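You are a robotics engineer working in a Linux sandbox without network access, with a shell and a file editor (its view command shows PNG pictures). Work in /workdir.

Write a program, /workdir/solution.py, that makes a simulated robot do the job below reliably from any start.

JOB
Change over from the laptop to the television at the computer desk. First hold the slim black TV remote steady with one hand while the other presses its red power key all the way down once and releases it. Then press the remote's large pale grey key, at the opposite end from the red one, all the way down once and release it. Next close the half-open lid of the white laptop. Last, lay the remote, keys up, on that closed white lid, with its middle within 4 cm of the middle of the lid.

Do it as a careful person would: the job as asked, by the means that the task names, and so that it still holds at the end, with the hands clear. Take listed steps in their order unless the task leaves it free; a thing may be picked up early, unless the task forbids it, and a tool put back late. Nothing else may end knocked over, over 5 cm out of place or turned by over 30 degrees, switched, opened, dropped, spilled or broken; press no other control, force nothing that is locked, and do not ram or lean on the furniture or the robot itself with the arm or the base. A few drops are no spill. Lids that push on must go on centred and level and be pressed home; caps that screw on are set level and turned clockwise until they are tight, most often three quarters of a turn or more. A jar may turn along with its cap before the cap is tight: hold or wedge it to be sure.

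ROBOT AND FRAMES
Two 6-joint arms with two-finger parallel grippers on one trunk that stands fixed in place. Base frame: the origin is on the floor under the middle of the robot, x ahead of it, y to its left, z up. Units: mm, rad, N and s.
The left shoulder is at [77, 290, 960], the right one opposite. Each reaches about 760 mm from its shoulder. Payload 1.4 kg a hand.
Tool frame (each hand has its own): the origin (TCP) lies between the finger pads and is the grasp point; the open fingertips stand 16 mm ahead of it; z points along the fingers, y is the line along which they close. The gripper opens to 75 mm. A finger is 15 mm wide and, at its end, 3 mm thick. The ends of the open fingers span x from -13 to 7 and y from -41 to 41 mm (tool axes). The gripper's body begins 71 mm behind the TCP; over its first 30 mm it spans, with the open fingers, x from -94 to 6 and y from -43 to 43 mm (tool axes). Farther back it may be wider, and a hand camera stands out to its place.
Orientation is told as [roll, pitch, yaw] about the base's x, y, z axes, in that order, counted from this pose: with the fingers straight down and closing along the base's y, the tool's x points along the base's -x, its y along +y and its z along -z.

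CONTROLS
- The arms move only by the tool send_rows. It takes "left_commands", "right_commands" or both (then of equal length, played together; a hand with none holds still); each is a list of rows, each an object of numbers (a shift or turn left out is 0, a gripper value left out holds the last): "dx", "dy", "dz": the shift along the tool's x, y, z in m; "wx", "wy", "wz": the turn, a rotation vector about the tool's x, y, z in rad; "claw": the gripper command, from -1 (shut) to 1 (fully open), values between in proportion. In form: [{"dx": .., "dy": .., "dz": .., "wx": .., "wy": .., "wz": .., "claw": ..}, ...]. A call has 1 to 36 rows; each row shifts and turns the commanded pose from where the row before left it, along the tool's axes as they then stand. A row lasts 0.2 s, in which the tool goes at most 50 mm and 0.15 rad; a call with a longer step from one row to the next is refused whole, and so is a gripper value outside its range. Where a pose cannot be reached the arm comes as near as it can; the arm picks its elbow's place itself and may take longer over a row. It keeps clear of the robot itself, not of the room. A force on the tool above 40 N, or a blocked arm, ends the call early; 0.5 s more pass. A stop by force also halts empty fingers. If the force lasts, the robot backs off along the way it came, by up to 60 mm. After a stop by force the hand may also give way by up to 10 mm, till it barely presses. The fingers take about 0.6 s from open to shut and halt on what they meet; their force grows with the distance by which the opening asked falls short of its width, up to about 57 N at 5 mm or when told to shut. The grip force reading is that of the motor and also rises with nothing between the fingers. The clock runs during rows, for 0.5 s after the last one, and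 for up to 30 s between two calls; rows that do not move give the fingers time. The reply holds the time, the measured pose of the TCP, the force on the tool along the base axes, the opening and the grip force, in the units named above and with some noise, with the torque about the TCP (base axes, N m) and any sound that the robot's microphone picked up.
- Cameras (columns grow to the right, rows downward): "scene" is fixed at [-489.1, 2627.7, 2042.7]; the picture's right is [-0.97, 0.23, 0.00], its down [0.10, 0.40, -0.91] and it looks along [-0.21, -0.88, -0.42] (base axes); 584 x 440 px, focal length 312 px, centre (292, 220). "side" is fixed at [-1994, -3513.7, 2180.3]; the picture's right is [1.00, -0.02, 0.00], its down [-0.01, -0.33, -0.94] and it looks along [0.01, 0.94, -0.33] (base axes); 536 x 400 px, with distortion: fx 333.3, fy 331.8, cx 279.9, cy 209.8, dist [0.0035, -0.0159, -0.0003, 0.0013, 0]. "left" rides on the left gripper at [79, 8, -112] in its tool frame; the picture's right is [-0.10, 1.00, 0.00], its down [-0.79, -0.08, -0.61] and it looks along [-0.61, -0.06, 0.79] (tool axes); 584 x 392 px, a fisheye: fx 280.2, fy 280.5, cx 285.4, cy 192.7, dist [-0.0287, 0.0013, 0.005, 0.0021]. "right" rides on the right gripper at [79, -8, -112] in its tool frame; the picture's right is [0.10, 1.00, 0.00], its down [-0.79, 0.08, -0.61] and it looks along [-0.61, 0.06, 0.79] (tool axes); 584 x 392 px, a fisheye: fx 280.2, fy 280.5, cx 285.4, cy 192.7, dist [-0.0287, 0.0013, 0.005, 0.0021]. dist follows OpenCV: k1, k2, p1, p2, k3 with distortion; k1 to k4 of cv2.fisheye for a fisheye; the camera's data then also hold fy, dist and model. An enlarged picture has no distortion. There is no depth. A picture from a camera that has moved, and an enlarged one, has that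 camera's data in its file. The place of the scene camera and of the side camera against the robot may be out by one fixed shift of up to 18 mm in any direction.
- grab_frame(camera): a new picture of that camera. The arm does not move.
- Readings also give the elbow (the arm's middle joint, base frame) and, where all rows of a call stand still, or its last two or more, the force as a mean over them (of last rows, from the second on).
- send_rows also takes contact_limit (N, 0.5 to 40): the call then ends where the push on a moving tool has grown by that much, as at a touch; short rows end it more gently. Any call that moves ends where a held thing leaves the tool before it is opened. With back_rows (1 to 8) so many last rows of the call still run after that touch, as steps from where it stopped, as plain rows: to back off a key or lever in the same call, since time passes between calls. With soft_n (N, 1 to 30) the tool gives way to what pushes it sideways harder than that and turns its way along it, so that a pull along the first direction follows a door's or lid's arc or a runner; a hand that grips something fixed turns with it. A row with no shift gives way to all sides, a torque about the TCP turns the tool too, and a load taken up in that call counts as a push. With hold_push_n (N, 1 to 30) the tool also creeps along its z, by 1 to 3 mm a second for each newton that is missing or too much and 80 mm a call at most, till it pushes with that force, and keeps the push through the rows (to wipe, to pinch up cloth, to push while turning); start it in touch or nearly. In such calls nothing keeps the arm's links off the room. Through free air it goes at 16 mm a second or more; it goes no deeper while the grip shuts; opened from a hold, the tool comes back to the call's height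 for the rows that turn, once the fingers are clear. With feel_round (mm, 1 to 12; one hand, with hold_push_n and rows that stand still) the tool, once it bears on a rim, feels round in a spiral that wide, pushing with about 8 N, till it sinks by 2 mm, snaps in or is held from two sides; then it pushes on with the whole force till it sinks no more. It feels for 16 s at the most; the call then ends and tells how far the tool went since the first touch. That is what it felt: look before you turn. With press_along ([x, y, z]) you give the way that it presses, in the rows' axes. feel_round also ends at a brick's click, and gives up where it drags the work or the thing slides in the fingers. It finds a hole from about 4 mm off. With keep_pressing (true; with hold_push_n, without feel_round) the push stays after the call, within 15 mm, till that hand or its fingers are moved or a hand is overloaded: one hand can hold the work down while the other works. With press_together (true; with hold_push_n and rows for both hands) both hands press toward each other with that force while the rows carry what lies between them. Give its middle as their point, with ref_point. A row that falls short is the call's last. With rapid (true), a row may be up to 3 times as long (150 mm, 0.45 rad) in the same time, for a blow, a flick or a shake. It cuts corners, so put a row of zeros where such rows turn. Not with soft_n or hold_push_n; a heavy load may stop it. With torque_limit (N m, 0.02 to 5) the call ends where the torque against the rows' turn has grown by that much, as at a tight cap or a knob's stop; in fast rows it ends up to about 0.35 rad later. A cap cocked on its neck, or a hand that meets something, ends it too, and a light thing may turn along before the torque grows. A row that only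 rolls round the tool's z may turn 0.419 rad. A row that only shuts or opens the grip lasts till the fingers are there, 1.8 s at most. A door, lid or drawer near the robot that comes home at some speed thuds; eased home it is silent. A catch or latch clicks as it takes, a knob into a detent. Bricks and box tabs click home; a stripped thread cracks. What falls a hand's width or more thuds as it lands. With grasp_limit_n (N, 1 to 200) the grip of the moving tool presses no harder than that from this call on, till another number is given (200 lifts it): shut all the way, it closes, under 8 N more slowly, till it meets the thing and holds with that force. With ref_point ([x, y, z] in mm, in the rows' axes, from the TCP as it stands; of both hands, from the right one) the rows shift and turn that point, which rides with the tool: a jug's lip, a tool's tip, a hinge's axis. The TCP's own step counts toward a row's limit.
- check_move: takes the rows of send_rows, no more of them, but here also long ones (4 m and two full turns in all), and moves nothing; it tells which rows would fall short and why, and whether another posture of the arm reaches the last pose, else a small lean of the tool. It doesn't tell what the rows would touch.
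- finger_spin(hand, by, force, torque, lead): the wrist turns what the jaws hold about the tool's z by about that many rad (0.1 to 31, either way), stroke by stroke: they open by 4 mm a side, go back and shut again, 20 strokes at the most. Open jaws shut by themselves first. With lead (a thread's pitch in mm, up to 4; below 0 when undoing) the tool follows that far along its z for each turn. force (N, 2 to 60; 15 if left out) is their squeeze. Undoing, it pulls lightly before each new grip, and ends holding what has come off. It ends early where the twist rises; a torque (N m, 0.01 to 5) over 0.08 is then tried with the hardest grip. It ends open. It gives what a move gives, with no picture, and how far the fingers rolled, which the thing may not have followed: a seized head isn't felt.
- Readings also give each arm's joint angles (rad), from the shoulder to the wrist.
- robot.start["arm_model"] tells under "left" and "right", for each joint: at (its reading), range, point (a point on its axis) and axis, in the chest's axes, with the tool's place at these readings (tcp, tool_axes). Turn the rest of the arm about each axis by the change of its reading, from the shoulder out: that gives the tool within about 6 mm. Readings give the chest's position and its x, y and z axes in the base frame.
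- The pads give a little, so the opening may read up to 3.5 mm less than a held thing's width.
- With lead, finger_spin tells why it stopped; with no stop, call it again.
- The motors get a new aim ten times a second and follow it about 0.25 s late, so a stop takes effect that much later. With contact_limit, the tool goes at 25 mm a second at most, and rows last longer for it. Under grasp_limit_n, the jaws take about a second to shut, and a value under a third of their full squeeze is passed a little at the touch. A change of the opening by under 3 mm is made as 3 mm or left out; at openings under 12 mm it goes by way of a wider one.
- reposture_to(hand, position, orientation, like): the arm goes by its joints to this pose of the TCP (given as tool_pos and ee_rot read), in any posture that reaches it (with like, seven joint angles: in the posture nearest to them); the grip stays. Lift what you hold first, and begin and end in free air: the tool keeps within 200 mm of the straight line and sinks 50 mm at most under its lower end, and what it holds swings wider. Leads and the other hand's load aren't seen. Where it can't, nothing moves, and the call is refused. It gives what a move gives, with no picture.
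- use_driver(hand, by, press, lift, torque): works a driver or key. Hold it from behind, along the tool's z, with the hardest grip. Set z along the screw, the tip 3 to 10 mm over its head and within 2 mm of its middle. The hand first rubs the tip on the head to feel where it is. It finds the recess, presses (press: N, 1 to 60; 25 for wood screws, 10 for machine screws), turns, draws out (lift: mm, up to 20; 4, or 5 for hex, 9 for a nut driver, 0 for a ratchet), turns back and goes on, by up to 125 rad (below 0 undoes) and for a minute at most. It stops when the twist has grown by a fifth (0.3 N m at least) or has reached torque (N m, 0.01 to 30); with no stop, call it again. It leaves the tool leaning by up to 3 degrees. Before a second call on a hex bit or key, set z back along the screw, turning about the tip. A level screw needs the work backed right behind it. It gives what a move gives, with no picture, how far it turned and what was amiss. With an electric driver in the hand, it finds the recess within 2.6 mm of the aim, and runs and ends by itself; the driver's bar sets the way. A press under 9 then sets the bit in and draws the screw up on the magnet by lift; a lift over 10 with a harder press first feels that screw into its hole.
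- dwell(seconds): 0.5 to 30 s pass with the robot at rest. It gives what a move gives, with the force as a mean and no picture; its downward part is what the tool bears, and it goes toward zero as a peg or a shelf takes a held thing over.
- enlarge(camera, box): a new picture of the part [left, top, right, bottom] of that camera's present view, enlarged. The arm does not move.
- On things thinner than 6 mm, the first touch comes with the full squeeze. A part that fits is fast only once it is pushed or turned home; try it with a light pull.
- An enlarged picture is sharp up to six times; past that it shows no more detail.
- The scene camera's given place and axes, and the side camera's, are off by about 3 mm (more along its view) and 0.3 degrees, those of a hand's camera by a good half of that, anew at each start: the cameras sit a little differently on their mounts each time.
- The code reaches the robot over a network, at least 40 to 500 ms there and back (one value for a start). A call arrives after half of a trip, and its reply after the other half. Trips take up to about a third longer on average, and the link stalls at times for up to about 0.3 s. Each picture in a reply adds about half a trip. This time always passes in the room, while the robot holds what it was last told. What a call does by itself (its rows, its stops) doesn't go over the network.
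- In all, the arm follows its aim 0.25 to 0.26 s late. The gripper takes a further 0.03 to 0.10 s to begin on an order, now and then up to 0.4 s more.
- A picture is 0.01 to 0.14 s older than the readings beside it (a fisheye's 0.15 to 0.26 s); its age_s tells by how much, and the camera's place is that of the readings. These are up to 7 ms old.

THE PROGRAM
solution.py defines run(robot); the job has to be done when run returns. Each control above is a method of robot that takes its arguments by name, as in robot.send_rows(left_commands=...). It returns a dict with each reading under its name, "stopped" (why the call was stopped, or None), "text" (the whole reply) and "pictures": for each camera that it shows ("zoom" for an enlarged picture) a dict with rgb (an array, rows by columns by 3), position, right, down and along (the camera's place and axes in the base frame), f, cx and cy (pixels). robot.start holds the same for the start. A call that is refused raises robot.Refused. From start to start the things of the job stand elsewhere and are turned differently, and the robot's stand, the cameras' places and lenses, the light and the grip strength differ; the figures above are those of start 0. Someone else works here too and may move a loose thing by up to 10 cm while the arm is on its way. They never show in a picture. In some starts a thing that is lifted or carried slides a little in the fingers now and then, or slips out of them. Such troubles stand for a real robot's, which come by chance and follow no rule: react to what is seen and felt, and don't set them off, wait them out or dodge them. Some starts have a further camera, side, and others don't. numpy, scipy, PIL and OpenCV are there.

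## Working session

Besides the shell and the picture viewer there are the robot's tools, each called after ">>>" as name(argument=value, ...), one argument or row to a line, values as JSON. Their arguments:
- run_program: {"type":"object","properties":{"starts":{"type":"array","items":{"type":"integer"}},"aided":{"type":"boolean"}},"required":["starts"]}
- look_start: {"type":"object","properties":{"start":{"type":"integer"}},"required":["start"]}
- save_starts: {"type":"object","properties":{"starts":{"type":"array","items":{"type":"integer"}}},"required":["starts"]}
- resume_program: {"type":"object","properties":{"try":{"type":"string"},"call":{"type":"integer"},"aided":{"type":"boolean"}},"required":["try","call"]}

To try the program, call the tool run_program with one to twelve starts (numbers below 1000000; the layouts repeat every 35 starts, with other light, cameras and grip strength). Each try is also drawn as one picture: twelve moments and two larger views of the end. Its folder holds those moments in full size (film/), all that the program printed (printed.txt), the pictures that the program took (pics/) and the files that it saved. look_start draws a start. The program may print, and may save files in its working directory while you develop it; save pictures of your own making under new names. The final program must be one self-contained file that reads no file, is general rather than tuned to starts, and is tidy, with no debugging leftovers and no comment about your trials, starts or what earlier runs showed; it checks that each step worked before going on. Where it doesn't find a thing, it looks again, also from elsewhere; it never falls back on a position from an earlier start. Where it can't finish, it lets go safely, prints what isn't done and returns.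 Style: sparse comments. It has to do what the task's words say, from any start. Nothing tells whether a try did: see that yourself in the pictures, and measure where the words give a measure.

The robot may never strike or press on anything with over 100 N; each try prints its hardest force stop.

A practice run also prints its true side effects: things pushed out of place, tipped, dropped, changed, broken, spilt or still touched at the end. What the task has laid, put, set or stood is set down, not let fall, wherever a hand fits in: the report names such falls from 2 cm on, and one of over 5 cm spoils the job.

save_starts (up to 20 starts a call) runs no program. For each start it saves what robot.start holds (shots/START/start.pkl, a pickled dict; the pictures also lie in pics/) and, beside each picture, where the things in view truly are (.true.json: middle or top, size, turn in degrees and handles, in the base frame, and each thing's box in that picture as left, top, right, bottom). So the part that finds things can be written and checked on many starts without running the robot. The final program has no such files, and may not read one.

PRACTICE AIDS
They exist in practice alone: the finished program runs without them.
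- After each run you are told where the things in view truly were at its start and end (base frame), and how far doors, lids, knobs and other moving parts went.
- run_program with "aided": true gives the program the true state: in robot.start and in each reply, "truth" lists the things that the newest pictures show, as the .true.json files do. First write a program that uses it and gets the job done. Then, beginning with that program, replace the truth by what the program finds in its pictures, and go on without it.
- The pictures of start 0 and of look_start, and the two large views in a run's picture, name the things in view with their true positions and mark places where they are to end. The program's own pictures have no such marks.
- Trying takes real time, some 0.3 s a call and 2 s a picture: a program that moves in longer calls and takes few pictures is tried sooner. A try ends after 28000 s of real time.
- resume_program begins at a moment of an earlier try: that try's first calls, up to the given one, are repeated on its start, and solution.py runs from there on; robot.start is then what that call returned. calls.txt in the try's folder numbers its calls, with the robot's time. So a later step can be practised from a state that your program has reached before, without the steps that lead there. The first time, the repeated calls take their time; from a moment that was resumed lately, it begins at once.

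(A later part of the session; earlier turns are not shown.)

```bash
cd /workdir && wc -l dev/*.py && cat dev/job.py
```

```text
    31 dev/aided.py
     3 dev/all.py
    30 dev/audit.py
   170 dev/base.py
    10 dev/body.py
    14 dev/calls.py
    58 dev/cam.py
    15 dev/creep.py
    19 dev/creep2.py
    13 dev/creep3.py
    20 dev/creep4.py
    34 dev/e1.py
    46 dev/e10.py
    50 dev/e11.py
    41 dev/e12.py
    42 dev/e13.py
    39 dev/e14.py
    56 dev/e15.py
    61 dev/e16.py
    18 dev/e2.py
    55 dev/e3.py
    15 dev/e4.py
    47 dev/e5.py
    31 dev/e6.py
    28 dev/e7.py
    27 dev/e8.py
    38 dev/e9.py
   568 dev/job.py
    30 dev/laptop.py
    19 dev/layouts.py
    15 dev/ld.py
    28 dev/log.py
    89 dev/mock.py
    12 dev/mont.py
    96 dev/outline.py
   117 dev/remote.py
    24 dev/rep.py
   224 dev/rig.py
    16 dev/show.py
    12 dev/views.py
    13 dev/vis.py
  2274 total


THICK, WIDTH, OPEN = 18.0, 38.0, 60.0
REMOTE_BALLS = np.stack(grid(np.linspace(-64, 64, 7), (-10.0, 10.0), [-9.0]), -1)
CROSS = np.array([(1.0, 0, 0), (-1, 0, 0), (0, 1, 0), (0, -1, 0)])
HALF_OPEN, AJAR, SHUT = (0.72, 0.88), (0.3, 1.2), (0.0, 0.0)


def grip_poses(along, tilts, flips):
    """Tool poses in the remote's frame that take it by its long sides."""
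    s, tilt, flip = grid(along, np.radians(tilts), flips)
    R = tool_axes(flip, tilt)
    return np.c_[s, 0 * s, 5 * np.abs(np.sin(tilt)) - 16] - R @ TIP, R


def pick(poses, index):
    return poses[0][index], poses[1][index]


def compose(origin, axes, p, R):
    return origin + (axes @ p[..., None])[..., 0], axes @ R


GRIPS = grip_poses((-45, -25, 0, 25, 45), (-20, -10, 0, 12, 24, 34, 42), (0, np.pi))
GRIP_COST = 0.12 * np.abs(GRIPS[0][:, 0]) + 15 * (1 + GRIPS[1][:, 2, 2])
HOLDS = grip_poses((22, 34, 46), (-20, -12, 0, 15, 28, 40), (0, np.pi))


class Job:
    def __init__(self, robot):
        self.rig = Rig(robot)
        self.remote = self.laptop = self.mat = self.holder = None
        self.trained, self.misses = set(), 0

    def whim(self, shape=None):
        """Noise for the ranking of plans, so that after a miss another one is tried."""
        return min(3.0 * self.misses, 12.0) * RNG.uniform(size=shape)

    # Seeing

    def note_remote(self, origin, axes):
        self.remote = origin, axes
        self.rig.boxes['remote'] = origin - 7.5 * axes[:, 2], axes, np.array([73.5, 19.0, 10.5])

    def note_laptop(self, laptop):
        self.laptop = laptop
        self.rig.boxes.update(base=laptop.base_box(), lid=laptop.lid_box())

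    def surface(self, place):
        """Height of what a thing at this place lies on."""
        if self.laptop and self.laptop.covers(place):
            return LID_TOP if self.laptop.shut() else BASE_TOP
        return MAT_TOP

    def spot_remote(self, hand, near):
        view = self.rig.zoom(hand, near + 85 * CROSS)
        pose = remote_pose(view, near[2])
        self.rig.robot.note('spot', hand=hand, pose=pose)
        return pose and (view, *pose)

    def see_remote(self, hand, near=None):
        """Looks for the lying remote where it is expected, and notes its pose if it is there."""
        seen = self.spot_remote(hand, self.remote[0] if near is None else near)
        if seen:
            self.note_remote(*self.rig.learn(hand, *seen, self.surface(seen[1]) + THICK))
            self.trained.add(hand)
        return bool(seen)

    def scan_for_remote(self, hand):
        view = self.rig.look(hand)
        spots = [spot for _, spot in key_spots(view, MAT_TOP + THICK) if 150 < spot[0] < 850 and -550 < spot[1] < 450]
        return any(self.see_remote(hand, spot) for spot in spots[:3])

    def view_from(self, hand, target, whim=0.0):
        """Goes to where the hand's camera has the target in its free part."""
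        az, tilt, far = grid(np.radians(np.arange(-80, 81, 16)), (-0.15, 0.0, 0.15, 0.3, 0.45, 0.6), (330.0, 400.0))
        R = tool_axes(az, tilt)
        p = target - R @ self.rig.lens[hand].place - far[:, None] * (R @ unit([-0.27, 0, 1]))
        room = self.rig.clearance(hand, p, R, self.rig.gap(hand))
        away = np.linalg.norm(p - self.rig.pose(hand)[0], axis=1)
        worth = np.minimum(room, 45) - 0.02 * away - 10 * np.abs(tilt - 0.2) + whim * RNG.uniform(size=len(p))
        i = np.argmax(worth - 100 * (room < 15))
        return room[i] >= 15 and self.rig.travel(hand, p[i], R[i])

    def find_remote(self, hands=('right', 'left')):
        """Finds the remote anew, from other places where need be."""
        near = self.remote[0] if self.remote else self.mat[0] + THICK * UP
        if self.remote and self.see_remote(hands[0]):
            return
        for trial in range(5):
            for hand in hands:
                target = near + min(trial, 2) * np.r_[RNG.uniform(-60, 60, 2), 0]
                if self.view_from(hand, target, 8.0 * trial) and self.scan_for_remote(hand):
                    return
                self.park(hand)
        raise Unfinished('the remote was not found')

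    def look_out(self, trial=0):
        """Takes both hands, shut, high over the desk; at later trials to other places."""
        for hand in sorted(SIDE, key=lambda hand: self.rig.pose(hand)[0][2]):
            p, R = LOOKOUT[hand]
            x, y, z, turn = RNG.uniform(-1, 1, 4) * min(trial, 1)
            self.rig.travel(hand, p + (40 * x, 60 * (y + SIDE[hand] * abs(y)), 15 * abs(z)), turned(0.35 * turn) @ R)
            if self.rig.gap(hand) > 5:
                self.rig.fingers(hand, 0)

    def find_shape(self, name, edges, low, high):
        for trial in range(5):
            self.look_out(trial)
            pose, share = find_outline(edges, [Sight(self.rig.look(hand)) for hand in SIDE], np.array(low), np.array(high))
            self.rig.robot.note('shape', name=name, pose=pose, share=share * 100)
            if share > 0.55 - 0.03 * trial:
                return pose
        raise Unfinished('the %s was not found' % name)

    def find_laptop(self, angles):
        low, high = (300, -250, -np.pi), (760, 420, np.pi)
        if self.laptop:
            last = np.r_[self.laptop.centre[:2], self.laptop.yaw]
            low, high = last - (130, 130, 0.6), last + (130, 130, 0.6)
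        self.note_laptop(Laptop(*self.find_shape('laptop', laptop_edges, (*low, angles[0]), (*high, angles[1]))))

    def laptop_moved(self, hand):
        """Whether the hand's camera clearly shows the laptop at another place."""
        last, span = np.r_[self.laptop.centre[:2], self.laptop.yaw, self.laptop.angle], np.array([130, 130, 0.6, 0.05])
        pose, share = find_outline(laptop_edges, [Sight(self.rig.look(hand))], last - span, last + span)
        self.rig.robot.note('moved', far=np.linalg.norm((pose - last)[:2]), share=100 * share)
        return share > 0.65 and np.linalg.norm((pose - last)[:2]) > 40

    def find_mat(self):
        """The mat's frame has x pointing away from the desk's front; what stands tall is at its far end and behind it."""
        x, y, yaw = self.find_shape('mat', mat_edges, (200, -450, -1.3), (850, 50, 1.3))
        self.mat = centre, axes = np.array([x, y, MAT_TOP]), turned(yaw)
        self.rig.boxes['back'] = upright_box(centre + axes @ (268, 10, 150), (200, 140, 150), yaw)
        self.rig.boxes['rear'] = upright_box(centre + axes @ (380, 0, 250), (200, 1500, 250), yaw)

    def survey(self):
        for hand in SIDE:
            self.rig.fingers(hand, 0)
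            self.scan_for_remote(hand)
        self.look_out()
        for hand in SIDE:
            self.scan_for_remote(hand)
        while True:
            untrained = SIDE.keys() - self.trained
            self.find_mat()
            self.find_laptop(HALF_OPEN)
            if not untrained:
                break
            self.find_remote(sorted(untrained)[:1])
        for trial in range(3):
            self.view_from('right', self.mat[0] - 30 * self.mat[1][:, 0], 15.0 * trial)
            self.find_remote()
            box = mouse_box(Sight(self.rig.look('right')), self.mat, self.rig.boxes['remote'])
            if box:
                self.rig.boxes['mouse'] = box
                break
        self.rig.robot.note('boxes', mat=self.mat, boxes=dict(self.rig.boxes))

    # Taking, carrying and setting down

    def park(self, hand):
        if np.linalg.norm(self.rig.pose(hand)[0] - REST[hand][0]) > 40 and not self.rig.travel(hand, *REST[hand]):
            self.rig.rise(hand, 60)
            self.rig.travel(hand, *REST[hand])

    def close_in(self, hand, pose, heights, gap):
        """Comes down in stages over a tool pose in the remote's frame, looking before each; False if the remote has moved."""
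        rig, planned = self.rig, self.remote

        def over(height):
            p, R = compose(self.remote[0], turned(heading(self.remote[1])), *pose)
            return p + height * UP, R

        if not rig.travel(hand, *over(heights[0])):
            return False
        if abs(rig.gap(hand) - gap) > 4:
            rig.fingers(hand, gap)
        for stages in (heights[1:], heights[2:]):
            for height in stages:
                if not self.see_remote(hand):
                    break
                if np.abs(np.r_[self.remote[0] - planned[0], 110 * wrap(heading(self.remote[1]) - heading(planned[1]))]).max() > 22:
                    return False
                miss = rig.move(hand, *over(height), step=9.0)
            else:
                return miss < 8
            rig.move(hand, *over(heights[0]))
        return False

    def grip_room(self, hand, origin, axes, grips):
        p, R = compose(origin, axes, *grips)
        room = self.rig.clearance(hand, p, R, OPEN, touch=('desk', 'base', 'lid'), skip=('remote',), partner=False)
        if not self.laptop.covers(origin):
            tips = p[..., None, :] + (TIP + OPEN / 2 * CROSS[2:]) @ np.swapaxes(R, -1, -2)
            room = np.minimum(room, box_distance(tips, self.rig.boxes['base']).min(-1) * 2 - 5)
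        return room

    def grasp(self, hand, grip):
        """Takes the lying remote, and gives the grip as it is seen then; None if the remote is not in the fingers."""
        self.park(other(hand))
        if self.close_in(hand, grip, (65, 28, 0), OPEN):
            self.holder = hand
            self.rig.fingers(hand, 0)
            return self.in_hand(hand, grip)
        return None

    def holding(self):
        return self.holder is not None and 30 < self.rig.gap(self.holder) < 44

    def release(self, hand):
        if self.holder:
            self.rig.fingers(hand, OPEN)
            self.holder = None
        self.rig.rise(hand, 70)

    def in_hand(self, hand, grip):
        """The tool's pose in the held remote's frame, as seen now; None if the remote has left the fingers."""
        p, R = self.rig.pose(hand)
        self.note_remote(*compose(p, R, -grip[1].T @ grip[0], grip[1].T))
        if not self.holding():
            return None
        seen = self.spot_remote(hand, self.remote[0])
        if seen:
            self.note_remote(*seen[1:])
        origin, axes = self.remote
        return axes.T @ (p - origin), axes.T @ R

    def free_round(self, balls):
        """Distance of points to what stands higher than the remote lies."""
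        low = ('desk', 'remote', 'base', 'lid') if self.laptop.shut() else ('desk', 'remote')
        return np.min([box_distance(balls, box) for name, box in self.rig.boxes.items() if name not in low], axis=0)

    def carry_room(self, hand, states, grip):
        """Free room round arm and held remote; a state is the remote's x, y, z and heading."""
        origin, axes = states[..., :3], turned(states[..., 3])
        room = self.rig.clearance(hand, *compose(origin, axes, *grip), WIDTH, touch=('desk', 'base', 'lid'), skip=('remote',))
        return np.minimum(room, self.free_round(origin[..., None, :] + REMOTE_BALLS @ np.swapaxes(axes, -1, -2)).min(-1) - 10)

    def carry(self, hand, grip, place, turn):
        """Lifts the held remote a little, takes it to a place, turning it by so much, and sets it down; True if it got there."""
        origin, axes = self.remote
        floor = self.surface(place)
        height = max(self.surface(origin), floor) + THICK + (20 if floor > MAT_TOP else 16)
        start, goal = np.r_[origin[:2], height, heading(axes)], np.r_[place[:2], height, heading(axes) + turn]

        def detours(via, trial):
            return via + RNG.normal(0, 1, via.shape) * (10 + 4 * trial) * (1, 1, 0, 0.012)

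        path = find_route(start, goal, lambda states: self.carry_room(hand, states, grip), (1, 1, 1, 150), detours)
        if path is None:
            return False
        for leg in [start[None]] + np.array_split(path, 1 + len(path) // 6):
            done = self.rig.follow(hand, joints(hand, *compose(leg[:, :3], turned(leg[:, 3]), *grip)))
            grip = self.in_hand(hand, grip)
            if grip is None:
                self.rig.expect_remote(*self.remote)
                return False
            if not done or arm_balls(hand, *compose(goal[:3], turned(goal[3]), *grip), 0)[2] < 0:
                self.set_down(hand, grip, self.remote[0], heading(self.remote[1]))
                return False
        return self.set_down(hand, grip, goal, goal[3])

    def set_down(self, hand, grip, place, facing):
        """Lowers the held remote till it bears on what is under it; True if it is still in the fingers."""
        rig = self.rig
        p, R = compose(np.r_[place[:2], self.surface(place) + THICK], turned(facing), *grip)
        rig.move(hand, p + 8 * UP, R, within=5.0, step=8.0)
        rig.nudge(hand, (np.clip(p[2] - rig.pose(hand)[0][2], -15, 0) * UP, 0))
        push = 0.0
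        while push < 6:
            before, push = rig.tip(hand)[2], push + 1.2
            rig.nudge(hand, (-2 * UP, 1.2))
            self.rig.robot.note('set', at=rig.pose(hand)[0] - p, push=push)
            if before - rig.tip(hand)[2] < 2 and rig.pose(hand)[0][2] < p[2] + 7:
                break
        rig.nudge(hand, (0, -push))
        grip = self.in_hand(hand, grip)
        rig.expect_remote(*self.remote)
        return grip is not None

    def plan_carry(self, origin, facing, place, wanted=None):
        """Worth, hand, grip and turn of the best way to take a remote lying so to a place."""
        goal = np.r_[place[:2], self.surface(place) + THICK]
        turns = (wanted or 0.0) + np.radians(np.arange(-360, 361, 12.0))
        turns = turns[np.abs(turns) < 3.8]
        effort = np.abs(turns) + (0 if wanted is None else 20 * np.sqrt(np.abs(wrap(turns - wanted))))
        best = 0.0, None, None, 0.0
        for hand in SIDE:
            worth = np.minimum(self.grip_room(hand, origin, turned(facing), GRIPS), 30)
            usable = np.flatnonzero(worth > 0)
            if not len(usable):
                continue
            grips = pick(GRIPS, usable)
            worth = np.minimum(worth[usable], self.grip_room(hand, goal, turned(facing + turns)[:, None], grips))
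            for t in (0.25, 0.5, 0.75, 1.0):
                p, R = compose(origin + t * (goal - origin) + 30 * UP, turned(facing + t * turns)[:, None], *grips)
                worth = np.where(arm_balls(hand, p, R, WIDTH)[2] > 0.05, worth, 0)
            worth = np.where(worth > 0, worth + 30 - GRIP_COST[usable] - effort[:, None] + self.whim(len(usable)), 0)
            i, j = np.unravel_index(worth.argmax(), worth.shape)
            if worth[i, j] > best[0]:
                best = worth[i, j], hand, pick(grips, j), turns[i]
        return best

    # The keys

    def press_poses(self, hand, key, partner):
        """Tool poses with the shut fingertips on a key, the room round them, and their cost."""
        origin, axes = self.remote
        az, tilt, roll = grid(np.radians(np.arange(-70, 71, 20)), np.radians((8, 18, 28, 38)), np.radians(np.arange(-120, 121, 30)))
        target = origin + axes @ key
        out = target[:2] - (60, 300 * SIDE[hand])
        R = tool_axes(az + math.atan2(out[1], out[0]), tilt, roll)
        p = target + 2 * UP - R @ TIP
        room = self.rig.clearance(hand, p, R, 0.0, touch=('desk', 'remote'), partner=partner)
        keys = (origin + SMALL_KEYS @ axes.T - p[:, None] - 20 * UP) @ R
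        sight = past_fingers(self.rig.lens[hand].project(keys)).mean(-1)
        steep = (p + R @ self.rig.lens[hand].place - target)[:, 2] / 150
        # A slanting finger slides on the key, and a stretched arm moves in jerks that make it bounce.
        shaky = 35 * tilt ** 2 + 0.07 * max(np.linalg.norm(out) - 400, 0)
        return p, R, room, 25 * np.maximum(0.8 - sight, 0) + 60 * np.maximum(0.5 - steep, 0) + shaky

    def hold_worths(self, holder, origin, axes, least, need):
        """For each hold on a remote lying so, how well the other hand gets at the red key; 0 where it cannot."""
        holds = np.minimum(self.grip_room(holder, origin, axes, HOLDS) + 12, 36)
        usable = np.flatnonzero(holds > max(least - 35, need))
        worths = np.zeros(len(holds))
        if len(usable):
            lying = self.remote
            self.note_remote(origin, axes)
            p, R, room, cost = self.press_poses(other(holder), RED_KEY, partner=False)
            self.note_remote(*lying)
            top = np.argsort(cost - np.minimum(room, 36))[:60]
            room = np.minimum(holds[usable], room[top, None])
            theirs, their_radii, _ = arm_balls(holder, *compose(origin, axes, *pick(HOLDS, usable)), WIDTH)
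            for lift in (0, 40):
                ours, radii, _ = arm_balls(other(holder), p[top] + lift * UP, R[top], 0.0)
                gaps = cdist(ours.reshape(-1, 3), theirs.reshape(-1, 3)).reshape(*ours.shape[:2], *theirs.shape[:2])
                room = np.minimum(room, ((gaps - their_radii).min(-1) - radii[:, None]).min(1))
            worths[usable] = np.where(room > need, room + 35 - cost[top, None], 0).max(0)
        return worths

    def spots_on_mat(self):
        """Free places at the front of the mat, with the remote's axes there."""
        centre, mat_axes = self.mat
        x, y, facings = grid((-180, -150, -120), (-60, -20, 20, 60, 95), np.radians(np.arange(-170, 180, 20)))
        for place, axes in zip(centre + np.c_[x, y, 0 * x + THICK] @ mat_axes.T, turned(facings)):
            balls = place + REMOTE_BALLS @ axes.T
            if self.free_round(balls).min() >= 25 and (np.abs((balls - centre) @ mat_axes)[:, :2] < MAT_HALF - 12).all():
                yield place, axes

    def plan_hold(self, reluctance):
        """Hand, grip, where to move the remote first (or None), and whether that grip is the hold for the red key."""
        now, facing = self.remote[0], heading(self.remote[1])
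        best, plan, direct = 0, None, {}
        for holder in SIDE:
            direct[holder] = self.grip_room(holder, now, turned(facing), HOLDS) >= 12
            worths = self.hold_worths(holder, now, turned(facing), best, 12) - self.whim(len(HOLDS[0]))
            if worths.max() > best:
                best, plan = worths.max(), (holder, pick(HOLDS, worths.argmax()), None, True)
        for (place, axes), holder in itertools.product(self.spots_on_mat(), SIDE):
            turn = wrap(heading(axes) - facing)
            effort = 0.015 * np.linalg.norm(place - now) + 1.5 * abs(turn)
            if effort < 0.5:
                continue
            effort += reluctance
            worths = self.hold_worths(holder, place, axes, best + effort, 18) - effort - 3 * ~direct[holder] - self.whim(len(HOLDS[0]))
            worth, hold = worths.max(), worths.argmax()
            if worth <= best:
                continue
            if direct[holder][hold]:
                best, plan = worth, (holder, pick(HOLDS, hold), (place, turn), True)
                continue
            ease, hand, grip, reached = self.plan_carry(now, facing, place, turn)
            rest = wrap(turn - reached)
            worth -= 0.2 * max(40 - ease, 0) + 10 * (abs(rest) > 0.1)
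            if ease <= 0 or worth <= best:
                continue
            if abs(rest) <= 0.1 or abs(wrap(rest - self.plan_carry(place, facing + reached, place, rest)[3])) <= 0.1:
                best, plan = worth, (hand, grip, (place, reached), False)
        if not plan:
            raise Unfinished('there is no room for both hands at the remote')
        self.rig.robot.note('plan', score=best, plan=plan)
        return plan

    def hold_remote(self):
        """Gets the remote into one hand, lying where the other can get at the red key; gives the holding hand."""
        moves = 0
        for _ in range(10):
            hand, grip, shift, keep = self.plan_hold(4 + 4 * min(moves, 3))
            grip = self.grasp(hand, grip)
            placed = grip and (not shift or self.carry(hand, grip, *shift))
            if placed and keep:
                return hand
            moves, self.misses = moves + bool(placed), self.misses + (not placed)
            self.release(hand)
            self.find_remote((hand, other(hand)))
        raise Unfinished('the remote could not be taken hold of')

    def press(self, hand, key):
        """Presses a key to its stop in one stroke and lets it up; True if it clicked."""
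        rig, (origin, axes) = self.rig, self.remote
        if rig.gap(hand) > 4:
            rig.fingers(hand, 0)
        p, R, room, cost = self.press_poses(hand, key, partner=True)
        room = np.minimum(room, rig.clearance(hand, p + 45 * UP, R, 0.0))
        i = np.argmax(np.minimum(room, 30) - cost + self.whim(len(p)) - 100 * (room < 6))
        self.rig.robot.note('press', room=room[i], cost=cost[i], tilt=np.degrees(np.arccos(-R[i][2, 2])), reach=np.linalg.norm(p[i][:2] - (60, 300 * SIDE[hand])))
        # The fingertips' lowest edge is what meets the key.
        R = turned(-heading(axes)) @ R[i]
        pose = key - R @ (TIP + np.clip(-30 * R[2], -1, 1) * (5, 0.5, 0)), R
        before = rig.clicks
        if room[i] >= 6 and self.close_in(hand, pose, (45, 23, 13), 0.0) and (self.holding() or key is GREY_KEY):
            target = self.remote[0] + turned(heading(self.remote[1])) @ pose[0]
            slant = np.clip(3 * np.hypot(*R[:2, 2]) - 0.5, 0, 1)
            for _ in range(36):
                off = rig.pose(hand)[0] - target
                self.rig.robot.note('down', at=off @ self.remote[1], clicks=rig.clicks)
                if rig.clicks > before or off[2] < -13:
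                    break
                if off[2] > 5:
                    rig.nudge(hand, (np.r_[-0.5 * off[:2], -2.0], 0))
                else:
                    rig.nudge(hand, (np.r_[-0.3 * slant * off[:2], 0.7 * slant - 2], 0.11 * slant))
            if rig.clicks > before:
                rig.nudge(hand, *[(0, 0.5)] * 8, pace=15.0)
                self.rig.robot.note('down+', at=(rig.pose(hand)[0] - target) @ self.remote[1], clicks=rig.clicks)
                rig.nudge(hand, (4 * UP, -4), (25 * UP, 0), pace=15.0)
        rig.rise(hand, 30)
        self.rig.robot.note('up', clicks=rig.clicks)
        if rig.clicks > before + 1:
            print('The %s key bounced: it clicked %d times.' % ('red' if key is RED_KEY else 'grey', rig.clicks - before))
        self.misses = 0 if rig.clicks > before else self.misses + 1
        return rig.clicks > before

    def press_red(self):
        for _ in range(5):
            holder = self.hold_remote()
            pressed = self.press(other(holder), RED_KEY)
            self.park(other(holder))
            self.release(holder)
            if pressed:
                return
            self.find_remote()
        raise Unfinished('the red key did not click')

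    def press_grey(self):
        for _ in range(6):
            self.find_remote()
            worth = {}
            for hand in SIDE:
                _, _, room, cost = self.press_poses(hand, GREY_KEY, partner=False)
                worth[hand] = (np.minimum(room, 30) - cost).max() + self.whim()
            hand = max(worth, key=worth.get)
            self.park(other(hand))
            if self.press(hand, GREY_KEY):
                return
        raise Unfinished('the grey key did not click')

    # The laptop

    def plan_lid(self, hand):
        """Worth, radius, place along the hinge and tool axes for pushing the lid down."""
        rig, laptop = self.rig, self.laptop
        u, r, az, tilt, roll = grid(np.arange(-100, 101, 50), (135, 165), np.radians(np.arange(-60, 61, 30)),
                                    np.radians((0, 15, 30, 42)), np.radians((-90, -45, 0, 45, 90)))
        R = tool_axes(az + math.atan2(laptop.centre[1] - 300 * SIDE[hand], laptop.centre[0] - 60), tilt, roll)
        room = rig.clearance(hand, laptop.on_lid(r, u, laptop.angle, 45) - R @ TIP, R, 0.0, partner=False)
        for angle in np.linspace(0, laptop.angle, 4):
            rig.boxes['lid'] = laptop.lid_box(angle)
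            p = laptop.on_lid(r, u, angle) - R @ TIP
            room = np.minimum(room, rig.clearance(hand, p, R, 0.0, touch=('lid', 'base', 'desk'), partner=False))
        rig.boxes['lid'] = laptop.lid_box()
        worth = np.minimum(room, 35) - 0.05 * np.abs(u) + 0.15 * (r - 165) - 8 * tilt - np.abs(roll) - np.abs(az) + self.whim(len(u))
        i = worth.argmax()
        return worth[i], r[i], u[i], R[i]

    def push_lid(self):
        """Takes the lid down with the shut fingertips and eases it home; True if they stopped at the shut lid's height."""
        rig, laptop = self.rig, self.laptop
        plans = {hand: self.plan_lid(hand) for hand in SIDE}
        hand = max(plans, key=lambda hand: plans[hand][0] + 8 * (hand == 'left'))
        worth, r, u, R = plans[hand]
        self.rig.robot.note('lid', hand=hand, worth=worth, u=u, r=r)
        self.park(other(hand))
        over = laptop.on_lid(r, u, laptop.angle, 45) - R @ TIP
        if worth < -10 or not rig.travel(hand, over, R):
            return False
        if self.misses < 2 and self.laptop_moved(other(hand)):
            rig.rise(hand, 80)
            return False
        angles = np.r_[np.arange(laptop.angle, 0.16, -0.04), np.arange(0.16, 0.07, -0.008)]
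        tips = np.r_[laptop.on_lid(r, u, laptop.angle, np.arange(37, 0, -8)), laptop.on_lid(r, u, angles)]
        home, free = False, rig.follow(hand, joints(hand, tips - R @ TIP, R), free=False)
        for _ in range(8 * free):
            before = rig.tip(hand)[2]
            rig.nudge(hand, *[(-1.2 * UP, 0)] * 9)
            height = rig.tip(hand)[2] - LID_TOP
            self.rig.robot.note('lidleg', height=height, at=(rig.tip(hand) - laptop.on_lid(r, u, 0.0)) @ laptop.axes, f=rig.reading[hand + '_force'])
            home = before - rig.tip(hand)[2] < 2 and abs(height - 2) < 10
            if home or height < -8:
                break
        rig.rise(hand, 40)
        rig.glide(hand, over, R, step=25.0)
        return home

    def close_lid(self):
        for attempt in range(5):
            self.find_laptop(AJAR if attempt else HALF_OPEN)
            before = self.laptop.centre
            if self.push_lid():
                self.find_laptop(SHUT)
                if np.linalg.norm(self.laptop.centre - before) < 35:
                    self.misses = 0
                    return
            self.misses += 1
        raise Unfinished('the lid is not shut')

    def lay_remote(self):
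        for attempt in range(10):
            self.find_remote()
            (origin, axes), middle = self.remote, self.laptop.centre
            self.rig.robot.note('off', off=np.linalg.norm((origin - middle)[:2]), up=axes[2, 2] * 100)
            if np.linalg.norm((origin - middle)[:2]) < 22 + attempt and axes[2, 2] > 0.99:
                return
            for short in (0, 12, 40, 70):
                place = middle + short * unit(np.r_[(origin - middle)[:2], 0])
                worth, hand, grip, turn = self.plan_carry(origin, heading(axes), place)
                if worth > 30:
                    break
            self.rig.robot.note('lay', hand=hand, worth=worth, short=short, turn=turn, grip=grip and grip[0])
            if worth <= 0:
                break
            grip = self.grasp(hand, grip)
            placed = grip and self.carry(hand, grip, place, turn)
            self.misses += not placed
            self.release(hand)
            if placed:
                self.find_laptop(SHUT)
        raise Unfinished('the remote does not lie on the middle of the lid')

    def withdraw(self):
        """Sets down what is still held and takes both hands clear."""
        if self.holder:
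            hand, (origin, axes) = self.holder, self.remote
            p, R = self.rig.pose(hand)
            if self.holding():
                self.set_down(hand, (axes.T @ (p - origin), axes.T @ R), origin, heading(axes))
            self.release(hand)
        for hand in SIDE:
            self.park(hand)


def run(robot):
    job = Job(robot)
    steps = [('look over the desk', job.survey), ('press the red key', job.press_red),
             ('press the grey key', job.press_grey), ('close the lid', job.close_lid),
             ('lay the remote on the lid', job.lay_remote)]
    try:
        while steps:
            steps[0][1]()
            del steps[0]
    except (Unfinished, robot.Refused, ValueError) as why:
        print('Not done: %s (%s).' % (', '.join(name for name, _ in steps), why))
    try:
        job.withdraw()
    except robot.Refused as why:
        print('Not done: take the hands clear (%s).' % why)
```

```bash
cd /workdir && cat dev/rig.py && cat dev/base.py && cat dev/log.py
```

```text
class Unfinished(Exception):
    pass


def joints(hand, p, R):
    return arm_ik(hand, p, R)[0]


def other(hand):
    return 'left' if hand == 'right' else 'right'


def find_route(start, goal, room_at, scale, detours):
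    """Four way points from start to goal with room all along; less of it will do near the two ends."""
    ends = room_at(np.array([start, goal]))
    t = np.linspace(0, 1, 13)[1:, None]

    def spare(routes):
        states = (routes[:, :-1, None] + t * np.diff(routes, axis=1)[:, :, None]).reshape(len(routes), -1, len(start))
        away = [np.linalg.norm((states - state) * scale, axis=-1) for state in (start, goal)]
        need = [np.minimum(end + far, max(end, 0) + 0.1 * far) - 4 for end, far in zip(ends, away)]
        return (room_at(states) - np.minimum(np.minimum(*need), 35.0)).min(-1)

    best = np.linspace(start, goal, 4)
    room = spare(best[None])[0]
    for trial in range(14):
        if room >= 0:
            break
        via = detours(start + np.sort(RNG.uniform(0, 1, (40, 2, 1)), axis=1) * (goal - start), trial)
        routes = np.concatenate([np.tile(start, (40, 1, 1)), via, np.tile(goal, (40, 1, 1))], 1)
        rooms = spare(routes)
        i = np.argmax(np.minimum(rooms, 0) * 50 - np.linalg.norm(np.diff(routes, axis=1) * scale, axis=-1).sum(1))
        if rooms[i] > room:
            best, room = routes[i], rooms[i]
    steps = [2 + int(np.linalg.norm((b - a) * scale) / 22) for a, b in zip(best[:-1], best[1:])]
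    path = np.concatenate([np.linspace(a, b, n)[1:] for a, b, n in zip(best[:-1], best[1:], steps)])
    return path if room > -20 and room_at(path).min() > min(ends[0], 12) - 7 else None


class Rig:
    """Both arms, moved in true coordinates: the read joints plus offsets learnt from looks at the remote."""

    def __init__(self, robot):
        self.robot, self.reading, self.clicks = robot, robot.start, 0
        self.state = np.zeros(15)
        self.cover = np.diag(np.r_[np.tile(OFFSET_SPREAD, 2), 1e3, 1e3, 3.0] ** 2)
        self.slack = {hand: np.zeros(6) for hand in SIDE}
        self.sag = {hand: np.zeros(6) for hand in SIDE}
        self.boxes = {'desk': upright_box((0, 0, 0), (2e3, 2e3, MAT_TOP))}
        self.lens = {}
        for hand in SIDE:
            p, R = arm_fk(hand, self.read_joints(hand))
            self.lens[hand] = View(robot.start['pictures'][hand]).moved(-R.T @ p, R.T)

    def offsets(self, hand):
        return self.state[:6] if hand == 'left' else self.state[6:12]

    def read_joints(self, hand):
        return joints(hand, np.array(self.reading[hand + '_tool_pos']), rpy_matrix(self.reading[hand + '_ee_rot']))

    def pose(self, hand):
        return arm_fk(hand, self.read_joints(hand) + self.offsets(hand))

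    def tip(self, hand):
        p, R = self.pose(hand)
        return p + R @ TIP

    def gap(self, hand):
        return self.reading[hand + '_finger_gap']

    def send(self, hand, rows, **options):
        for i in range(0, len(rows), 36):
            self.reading = self.robot.send_rows(**{hand + '_commands': rows[i:i + 36]}, **options)
            self.clicks += sum(line.count('click') for line in self.reading['text'].split('\n') if line.startswith('heard'))
            if self.reading['stopped'] or 'out of reach' in self.reading['text']:
                self.slack[hand] = np.zeros(6)
                return False
        return True

    def follow(self, hand, path, free=True):
        """Runs through true joint angles. Each joint's aim leads by its play and by a sag learnt from free moves."""
        start = now = self.read_joints(hand)
        aim, lead, moved, rows = now + self.slack[hand], self.slack[hand], False, []
        for q in np.atleast_2d(path) - self.offsets(hand):
            moving = np.abs(q - now) > 0.15 * PLAY
            play = PLAY * np.sign(q - now) * np.minimum(0.45 + np.abs(q - start) / 0.014, 1)
            lead, now, moved = np.where(moving, self.sag[hand] + play, lead), np.where(moving, q, now), moved | moving
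            rows += rows_between(*arm_fk(hand, aim), *arm_fk(hand, now + lead), 45.0)
            aim = now + lead
        if not self.send(hand, rows + [{}]):
            return False
        self.slack[hand] = aim - self.read_joints(hand)
        if free:
            self.sag[hand] += 0.6 * np.clip(now - self.read_joints(hand), -0.02, 0.02) * moved
        self.robot.note('follow', hand=hand, q0=start, q1=self.read_joints(hand), aim=aim, lead=lead, want=now, free=free)
        return True

    def nudge(self, hand, *steps, pace=5.0):
        """Moves the aim alone, without a stop; a step is a shift and a growth (N) of the fingertips' downward push."""
        q = self.read_joints(hand)
        (p, R), (P, A) = arm_fk(hand, q), arm_fk(hand, q + 1e-5 * np.eye(6))
        give = -(P + A @ TIP - p - R @ TIP)[:, 2] / 1e-2 / STIFFNESS
        aim, rows = q + self.slack[hand], []
        for shift, push in steps:
            p, R = arm_fk(hand, aim)
            aim = joints(hand, p + shift, R) + push * give
            rows += rows_between(p, R, *arm_fk(hand, aim), pace, min(pace / 250, 0.14))
        if self.send(hand, rows + [{}]):
            self.slack[hand] = aim - self.read_joints(hand)

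    def glide(self, hand, p, R, step=15.0, free=True):
        """Straight toward a pose, by step mm a row."""
        p0, R0 = self.pose(hand)
        w = rotvec(R0.T @ R)
        n = max(1, math.ceil(np.linalg.norm(p - p0) / step), math.ceil(np.linalg.norm(w) / 0.08))
        t = np.arange(1, n + 1)[:, None] / n
        return self.follow(hand, joints(hand, p0 + t * (p - p0), R0 @ rot(t * w)), free)

    def move(self, hand, p, R, within=3.0, step=15.0):
        """Straight to a pose, with corrections; gives the distance that is left."""
        for _ in range(4):
            done = self.glide(hand, p, R, step)
            miss = np.linalg.norm(self.pose(hand)[0] - p)
            if miss < within or miss > 15 or not done:
                break
        return miss

    def rise(self, hand, by):
        p, R = self.pose(hand)
        heights = [h for h in np.linspace(by, 0, 5) if arm_balls(hand, p + h * UP, R, 0)[2] > 0.02]
        self.glide(hand, p + max(heights, default=by / 2) * UP, R, free=False)

    def clearance(self, hand, p, R, gap, touch=(), skip=(), partner=True):
        """Free room (mm) round the arm at tool poses; the fingertips may meet the things named in touch."""
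        centres, radii, margin = arm_balls(hand, p, R, gap)
        as_read = arm_balls(hand, *arm_fk(hand, joints(hand, p, R) - self.offsets(hand)), gap)
        margin = np.minimum(margin, as_read[2])
        for box, spared in BODY:
            apart = box_distance(as_read[0][..., :-spared, :], box) - radii[:-spared]
            margin = np.minimum(margin, (apart.min(-1) - 4) / 200)
        room = np.where(margin > 0, 10 + 250 * margin, np.maximum(1000 * margin, -100))
        for name in self.boxes.keys() - set(skip):
            apart = box_distance(centres, self.boxes[name]) - radii
            if name in touch:
                apart[..., :4], apart[..., 4:18] = np.inf, apart[..., 4:18] * 2.5
            room = np.minimum(room, apart.min(-1))
        if partner:
            theirs, their_radii, _ = arm_balls(other(hand), *self.pose(other(hand)), self.gap(other(hand)))
            apart = cdist(centres.reshape(-1, 3), theirs) - their_radii
            room = np.minimum(room, (apart.min(-1).reshape(centres.shape[:-1]) - radii).min(-1))
        return room

    def travel(self, hand, p, R):
        """To a pose through free air, round the known things; False if it did not get there."""
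        high = joints(hand, *REST[hand])

        def detours(via, trial):
            via = via + RNG.uniform(0, 1, (len(via), 2, 1)) * (high - via) + RNG.normal(0, 0.03 * trial, via.shape)
            return np.clip(via, LOW + 0.1, HIGH - 0.1)

        for _ in range(3):
            path = find_route(self.read_joints(hand) + self.offsets(hand), joints(hand, p, R),
                              lambda q: self.clearance(hand, *arm_fk(hand, q), self.gap(hand)), LEVER, detours)
            if path is None:
                return False
            if self.follow(hand, path):
                return np.linalg.norm(self.pose(hand)[0] - p) < 35
            if self.reading['stopped']:
                self.rise(hand, 30)
        return False

    def fingers(self, hand, gap, **options):
        self.send(hand, [{'claw': float(np.clip(gap / 37.5 - 1, -1, 1))}, {}, {}], **options)
        return self.gap(hand)

    def placed(self, hand, pic):
        """The view of a picture just taken, with its camera where it truly is."""
        (p0, R0), (p1, R1) = arm_fk(hand, self.read_joints(hand)), self.pose(hand)
        view = View(pic).moved(p1 - R1 @ R0.T @ p0, R1 @ R0.T)
        self.robot.note('view', hand=hand, place=view.place, axes=view.axes, state=self.state.copy(), gap=self.gap(hand))
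        return view

    def look(self, hand):
        return self.placed(hand, self.robot.grab_frame(camera=hand)['pictures'][hand])

    def zoom(self, hand, points):
        """An enlarged view of the given places."""
        view = self.lens[hand].moved(*self.pose(hand))
        height, width = view.rgb.shape[:2]
        uv = np.clip(view.project(np.asarray(points)), 0, (width, height))
        half = int(np.clip(np.ptp(uv, axis=0).max() / 2, 45, 130))
        u, v = np.clip((uv.min(0) + uv.max(0)) / 2, half, (width - half, height - half)).astype(int).tolist()
        return self.placed(hand, self.robot.enlarge(camera=hand, box=[u - half, v - half, u + half, v + half])['pictures']['zoom'])

    def expect_remote(self, origin, axes):
        self.state[12:] = origin[0], origin[1], heading(axes)
        self.cover[12:, :] = self.cover[:, 12:] = 0
        self.cover[12:, 12:] = np.diag([300.0 ** 2, 300.0 ** 2, 1.0])

    def learn(self, hand, view, origin, axes, top):
        """Kalman step on the joint offsets and on the place of the remote, which lies level at a known height."""
        q = self.read_joints(hand) + self.offsets(hand)
        p, R = arm_fk(hand, q)
        P, A = arm_fk(hand, q + 1e-5 * np.eye(6))
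        spin = rotvec(A @ R.T) / 1e-5
        H = np.zeros((6, 15))
        H[:, slice(0, 6) if hand == 'left' else slice(6, 12)] = -np.r_[((P - p) / 1e-5 + np.cross(spin, origin - p)).T, spin.T]
        H[0, 12] = H[1, 13] = H[5, 14] = 1
        sight = view.place - origin
        slant = 0.006 + 0.002 / max(np.hypot(*unit(sight)[:2]), 0.15)
        shift = 1.2 + np.linalg.norm(sight) / 250
        noise = np.diag(np.array([shift, shift, shift, slant, slant, 0.006]) ** 2)
        for _ in range(2):
            miss = np.r_[origin - np.r_[self.state[12:14], top], rotvec(axes @ turned(-self.state[14]))]
            S = H @ self.cover @ H.T + noise
            if miss @ np.linalg.solve(S, miss) < 30 and abs(miss[5]) < 0.3:
                self.state += self.cover @ H.T @ np.linalg.solve(S, miss)
                self.cover -= self.cover @ H.T @ np.linalg.solve(S, H @ self.cover)
                break
            self.expect_remote(origin, axes)
        p1, R1 = self.pose(hand)
        return p1 + R1 @ R.T @ (origin - p), R1 @ R.T @ axes
import copy
import itertools
import math
import numpy as np
import cv2
from scipy.optimize import least_squares
from scipy.spatial.distance import cdist
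from scipy.spatial.transform import Rotation

DOWN = np.diag([-1.0, 1.0, -1.0])


def rot(v):
    return Rotation.from_rotvec(v).as_matrix()


def rotvec(R):
    return Rotation.from_matrix(R).as_rotvec()


def unit(v):
    v = np.asarray(v, float)
    return v / np.linalg.norm(v)


def rpy_matrix(rpy):
    return Rotation.from_euler('xyz', rpy).as_matrix() @ DOWN


def turned(angle, axis=2):
    """Rotation matrices (...,3,3) about a base axis."""
    angle = np.asarray(angle, float)
    return rot(angle.reshape(-1, 1) * np.eye(3)[axis]).reshape(angle.shape + (3, 3))


def heading(axes):
    return np.arctan2(axes[..., 1, 0], axes[..., 0, 0])


def wrap(angle):
    return (angle + np.pi) % (2 * np.pi) - np.pi


def grid(*values):
    """The columns of all combinations of the values."""
    return [column.ravel() for column in np.meshgrid(*values, indexing='ij')]


def tool_axes(az, tilt, roll=0.0):
    """Fingers leaning by tilt toward azimuth az, turned by roll about their own axis."""
    return turned(az) @ turned(-np.asarray(tilt), 1) @ DOWN @ turned(roll)


def rows_between(p0, R0, p1, R1, step, turn=0.14):
    w = rotvec(R0.T @ R1)
    n = max(1, math.ceil(np.linalg.norm(p1 - p0) / step), math.ceil(np.linalg.norm(w) / turn))
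    rows = []
    for i in range(n):
        R = R0 @ rot(w * i / n)
        d = R.T @ (p1 - p0) / n / 1000
        rows.append(dict(zip(('dx', 'dy', 'dz', 'wx', 'wy', 'wz'), map(float, (*d, *(w / n))))))
    return rows


SIDE = {'left': 1.0, 'right': -1.0}
UPPER, FORE, FORE_BEND = 264.0, math.hypot(245.0, 60.0), math.atan2(60.0, 245.0)
LINK5, HAND, CRANK = 74.0, 166.3, 44.0
LOW = np.array([-2.583, -1.536, 0.42, -1.536, -1.536, -2.059])
HIGH = np.array([2.583, 2.059, 3.054, 1.536, 1.536, 2.059])


def arm_ik(hand, p, R):
    """Joint angles, spare reach and the points shoulder, elbow, wrist, hand root for tool poses (...,3), (...,3,3)."""
    x, z = R[..., 0], R[..., 2]
    root = p - HAND * z - CRANK * x
    base = np.array([60.0, 300.0 * SIDE[hand], 960.0])
    az = np.arctan2(root[..., 1] - base[1], root[..., 0] - base[0])
    zero = np.zeros_like(az)
    out = np.stack([np.cos(az), np.sin(az), zero], -1)
    n = np.stack([-np.sin(az), np.cos(az), zero], -1)
    up = np.array([0.0, 0.0, 1.0])
    swing = np.arcsin(np.clip((z * n).sum(-1), -1, 1))
    dip = np.arctan2(-z[..., 2], (z * out).sum(-1))
    d = np.cos(dip)[..., None] * out - np.sin(dip)[..., None] * up
    wrist = root - LINK5 * d
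    shoulder = base + 20.0 * out
    r, h = ((wrist - shoulder) * out).sum(-1), wrist[..., 2] - base[2]
    far = np.hypot(r, h)
    bend = np.arccos(np.clip((far ** 2 - UPPER ** 2 - FORE ** 2) / (2 * UPPER * FORE), -1, 1))
    rise = np.arctan2(h, r) + np.arctan2(FORE * np.sin(bend), UPPER + FORE * np.cos(bend))
    elbow = shoulder + UPPER * (np.cos(rise)[..., None] * out + np.sin(rise)[..., None] * up)
    q2, q3 = np.pi / 2 - rise, bend + FORE_BEND
    x0 = np.cross(n, d)
    roll = np.arctan2((np.cross(x0, x) * z).sum(-1), (x0 * x).sum(-1))
    q = np.stack([az, q2, q3, dip - (q2 + q3 - np.pi / 2), swing, roll], -1)
    return q, UPPER + FORE - far, np.stack([shoulder, elbow, wrist, root], -2)


def hand_balls(hand, gap):
    """Balls (x, y, z, radius) in the tool frame that cover the hand; the first two are the fingertips."""
    g = gap / 2
    finger = [(0, 1, 9, 7), (-6, 4, -10, 12), (-12, 9, -36, 16), (-38, 9, -38, 16), (-64, 11, -47, 14),
              (-88, 11, -51, 13), (-12, 12, -64, 15), (-50, 12, -64, 15), (-86, 12, -66, 15)]
    balls = [(x, s * (g + y), z, r) for x, y, z, r in finger for s in (1, -1)]
    balls += [(x, y, -73, 21) for x in (-18, -50, -82) for y in (-22, 22)]
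    balls += [(-88, 0, -96, 16), (-44, 0, -105, 31), (-44, 0, -135, 31), (-44, 0, -166, 32)]
    balls += [(79, 8 * SIDE[hand], -122, 19), (50, 5 * SIDE[hand], -128, 9), (25, 0, -128, 9), (0, 0, -128, 9)]
    return np.array(balls, float)


def arm_balls(hand, p, R, gap):
    """Ball centres (...,n,3), their radii and the joints' margin (rad, below 0 where out of reach)."""
    q, spare, pts = arm_ik(hand, p, R)
    shoulder, elbow, wrist, root = (pts[..., i, :] for i in range(4))
    own = hand_balls(hand, gap)
    centres = p[..., None, :] + np.einsum('...ij,nj->...ni', R, own[:, :3])
    side = np.stack([-np.sin(q[..., 0]), np.cos(q[..., 0]), 0 * spare], -1)
    motor = root + 62.0 * np.cross((root - wrist) / LINK5, side)
    links = [motor, (wrist + root) / 2] + [wrist + t * (elbow - wrist) for t in np.linspace(0, 1, 7)]
    links += [elbow + t * (shoulder - elbow) for t in (0.25, 0.5, 0.75)]
    radii = np.r_[own[:, 3], 43.0, 33.0, [37.0] * (len(links) - 2)]
    off_axis = np.hypot(root[..., 0] - 60.0, root[..., 1] - 300.0 * SIDE[hand])
    margin = np.minimum(np.minimum(q - LOW, HIGH - q).min(-1), np.minimum(spare - 4, off_axis - 60) / 150.0)
    return np.concatenate([centres, np.stack(links, -2)], -2), radii, margin


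def arm_fk(hand, q):
    az, q2, q3, q4, swing, roll = (q[..., i, None] for i in range(6))
    zero = np.zeros_like(az)
    out = np.concatenate([np.cos(az), np.sin(az), zero], -1)
    n = np.concatenate([-np.sin(az), np.cos(az), zero], -1)
    up = np.array([0.0, 0.0, 1.0])
    fore, dip = q2 + q3 - FORE_BEND, q2 + q3 + q4 - np.pi / 2
    d = np.cos(dip) * out - np.sin(dip) * up
    root = (np.array([60.0, 300.0 * SIDE[hand], 960.0]) + LINK5 * d
            + (20.0 + UPPER * np.sin(q2) + FORE * np.sin(fore)) * out + (UPPER * np.cos(q2) + FORE * np.cos(fore)) * up)
    z = np.cos(swing) * d + np.sin(swing) * n
    x0 = np.cross(n, d)
    x = np.cos(roll) * x0 + np.sin(roll) * np.cross(z, x0)
    return root + HAND * z + CRANK * x, np.stack([x, np.cross(z, x), z], -1)


def upright_box(centre, half, yaw=0.0):
    return np.array(centre, float), turned(yaw), np.array(half, float)


def box_distance(points, box):
    """Distance to a box; a slanting one takes in all that lies under it."""
    centre, axes, half = box
    local = (points - centre) @ axes
    if axes[2, 2] < 0.9:
        top = centre[2] + abs(axes[2, 0]) * half[0]
        local = local + np.maximum(np.minimum(-local[..., 2:] / axes[2, 2], top - points[..., 2:]), 0) * axes[2]
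    q = np.abs(local) - half
    return np.linalg.norm(np.maximum(q, 0), axis=-1) + np.minimum(q.max(-1), 0)


DESK, MAT_TOP = 740.0, 742.0
RNG = np.random.default_rng(0)
LEVER = np.array([400.0, 400.0, 350.0, 240.0, 190.0, 170.0])
PLAY = np.radians([0.2, 0.7, 0.4, 0.25, 0.3, 0.3])
STIFFNESS = np.array([80.0, 80.0, 80.0, 8.0, 8.0, 8.0])
OFFSET_SPREAD = np.radians([1.2, 0.8, 1.0, 1.8, 2.5, 2.5])
TIP = np.array([0.0, 0.0, 16.0])
UP = np.array([0.0, 0.0, 1.0])
# What the robot keeps its arms out of, and how many of the balls next to the shoulder are exempt.
BODY = [(upright_box((0, 0, 430), (163, 900, 430)), 3), (upright_box((0, 0, 480), (105, 340, 480)), 3),
        (upright_box((60, 0, 900), (65, 365, 115)), 10), (upright_box((0, 0, 1300), (70, 70, 400)), 1)]
REST = {hand: (np.array([300.0, 330.0 * side, 1095.0]), tool_axes(0.1 * side, 0.48)) for hand, side in SIDE.items()}
LOOKOUT = {hand: (np.array([300.0, 190.0 * side, 1085.0]), tool_axes(-0.15 * side, 0.42)) for hand, side in SIDE.items()}

import pickle as _pk
class Logger:
    def __init__(s, robot):
        s.r = robot; s.Refused = robot.Refused; s.start = robot.start; s.log = []; s.T = {}
        s.add('start', {}, robot.start)
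    def add(s, name, kw, r):
        d = {k: v for k, v in r.items() if k != 'pictures'}
        d['pics'] = {c: {k: v for k, v in p.items() if k != 'rgb'} for c, p in (r.get('pictures') or {}).items()}
        for t in r.get('truth') or []: s.T[t['name']] = t
        s.log.append((name, kw, d))
    def truths(s): return list(s.T.values())
    def note(s, tag, **kw):
        s.log.append(('note', tag, kw))
    def __getattr__(s, name):
        f = getattr(s.r, name)
        def g(**kw):
            r = f(**kw); s.add(name, kw, r); return r
        return g
    def save(s):
        _pk.dump(s.log, open('log.pkl', 'wb'))
_run = run
def run(robot):
    lg = Logger(robot)
    try:
        _run(lg)
    finally:
        lg.save()
```

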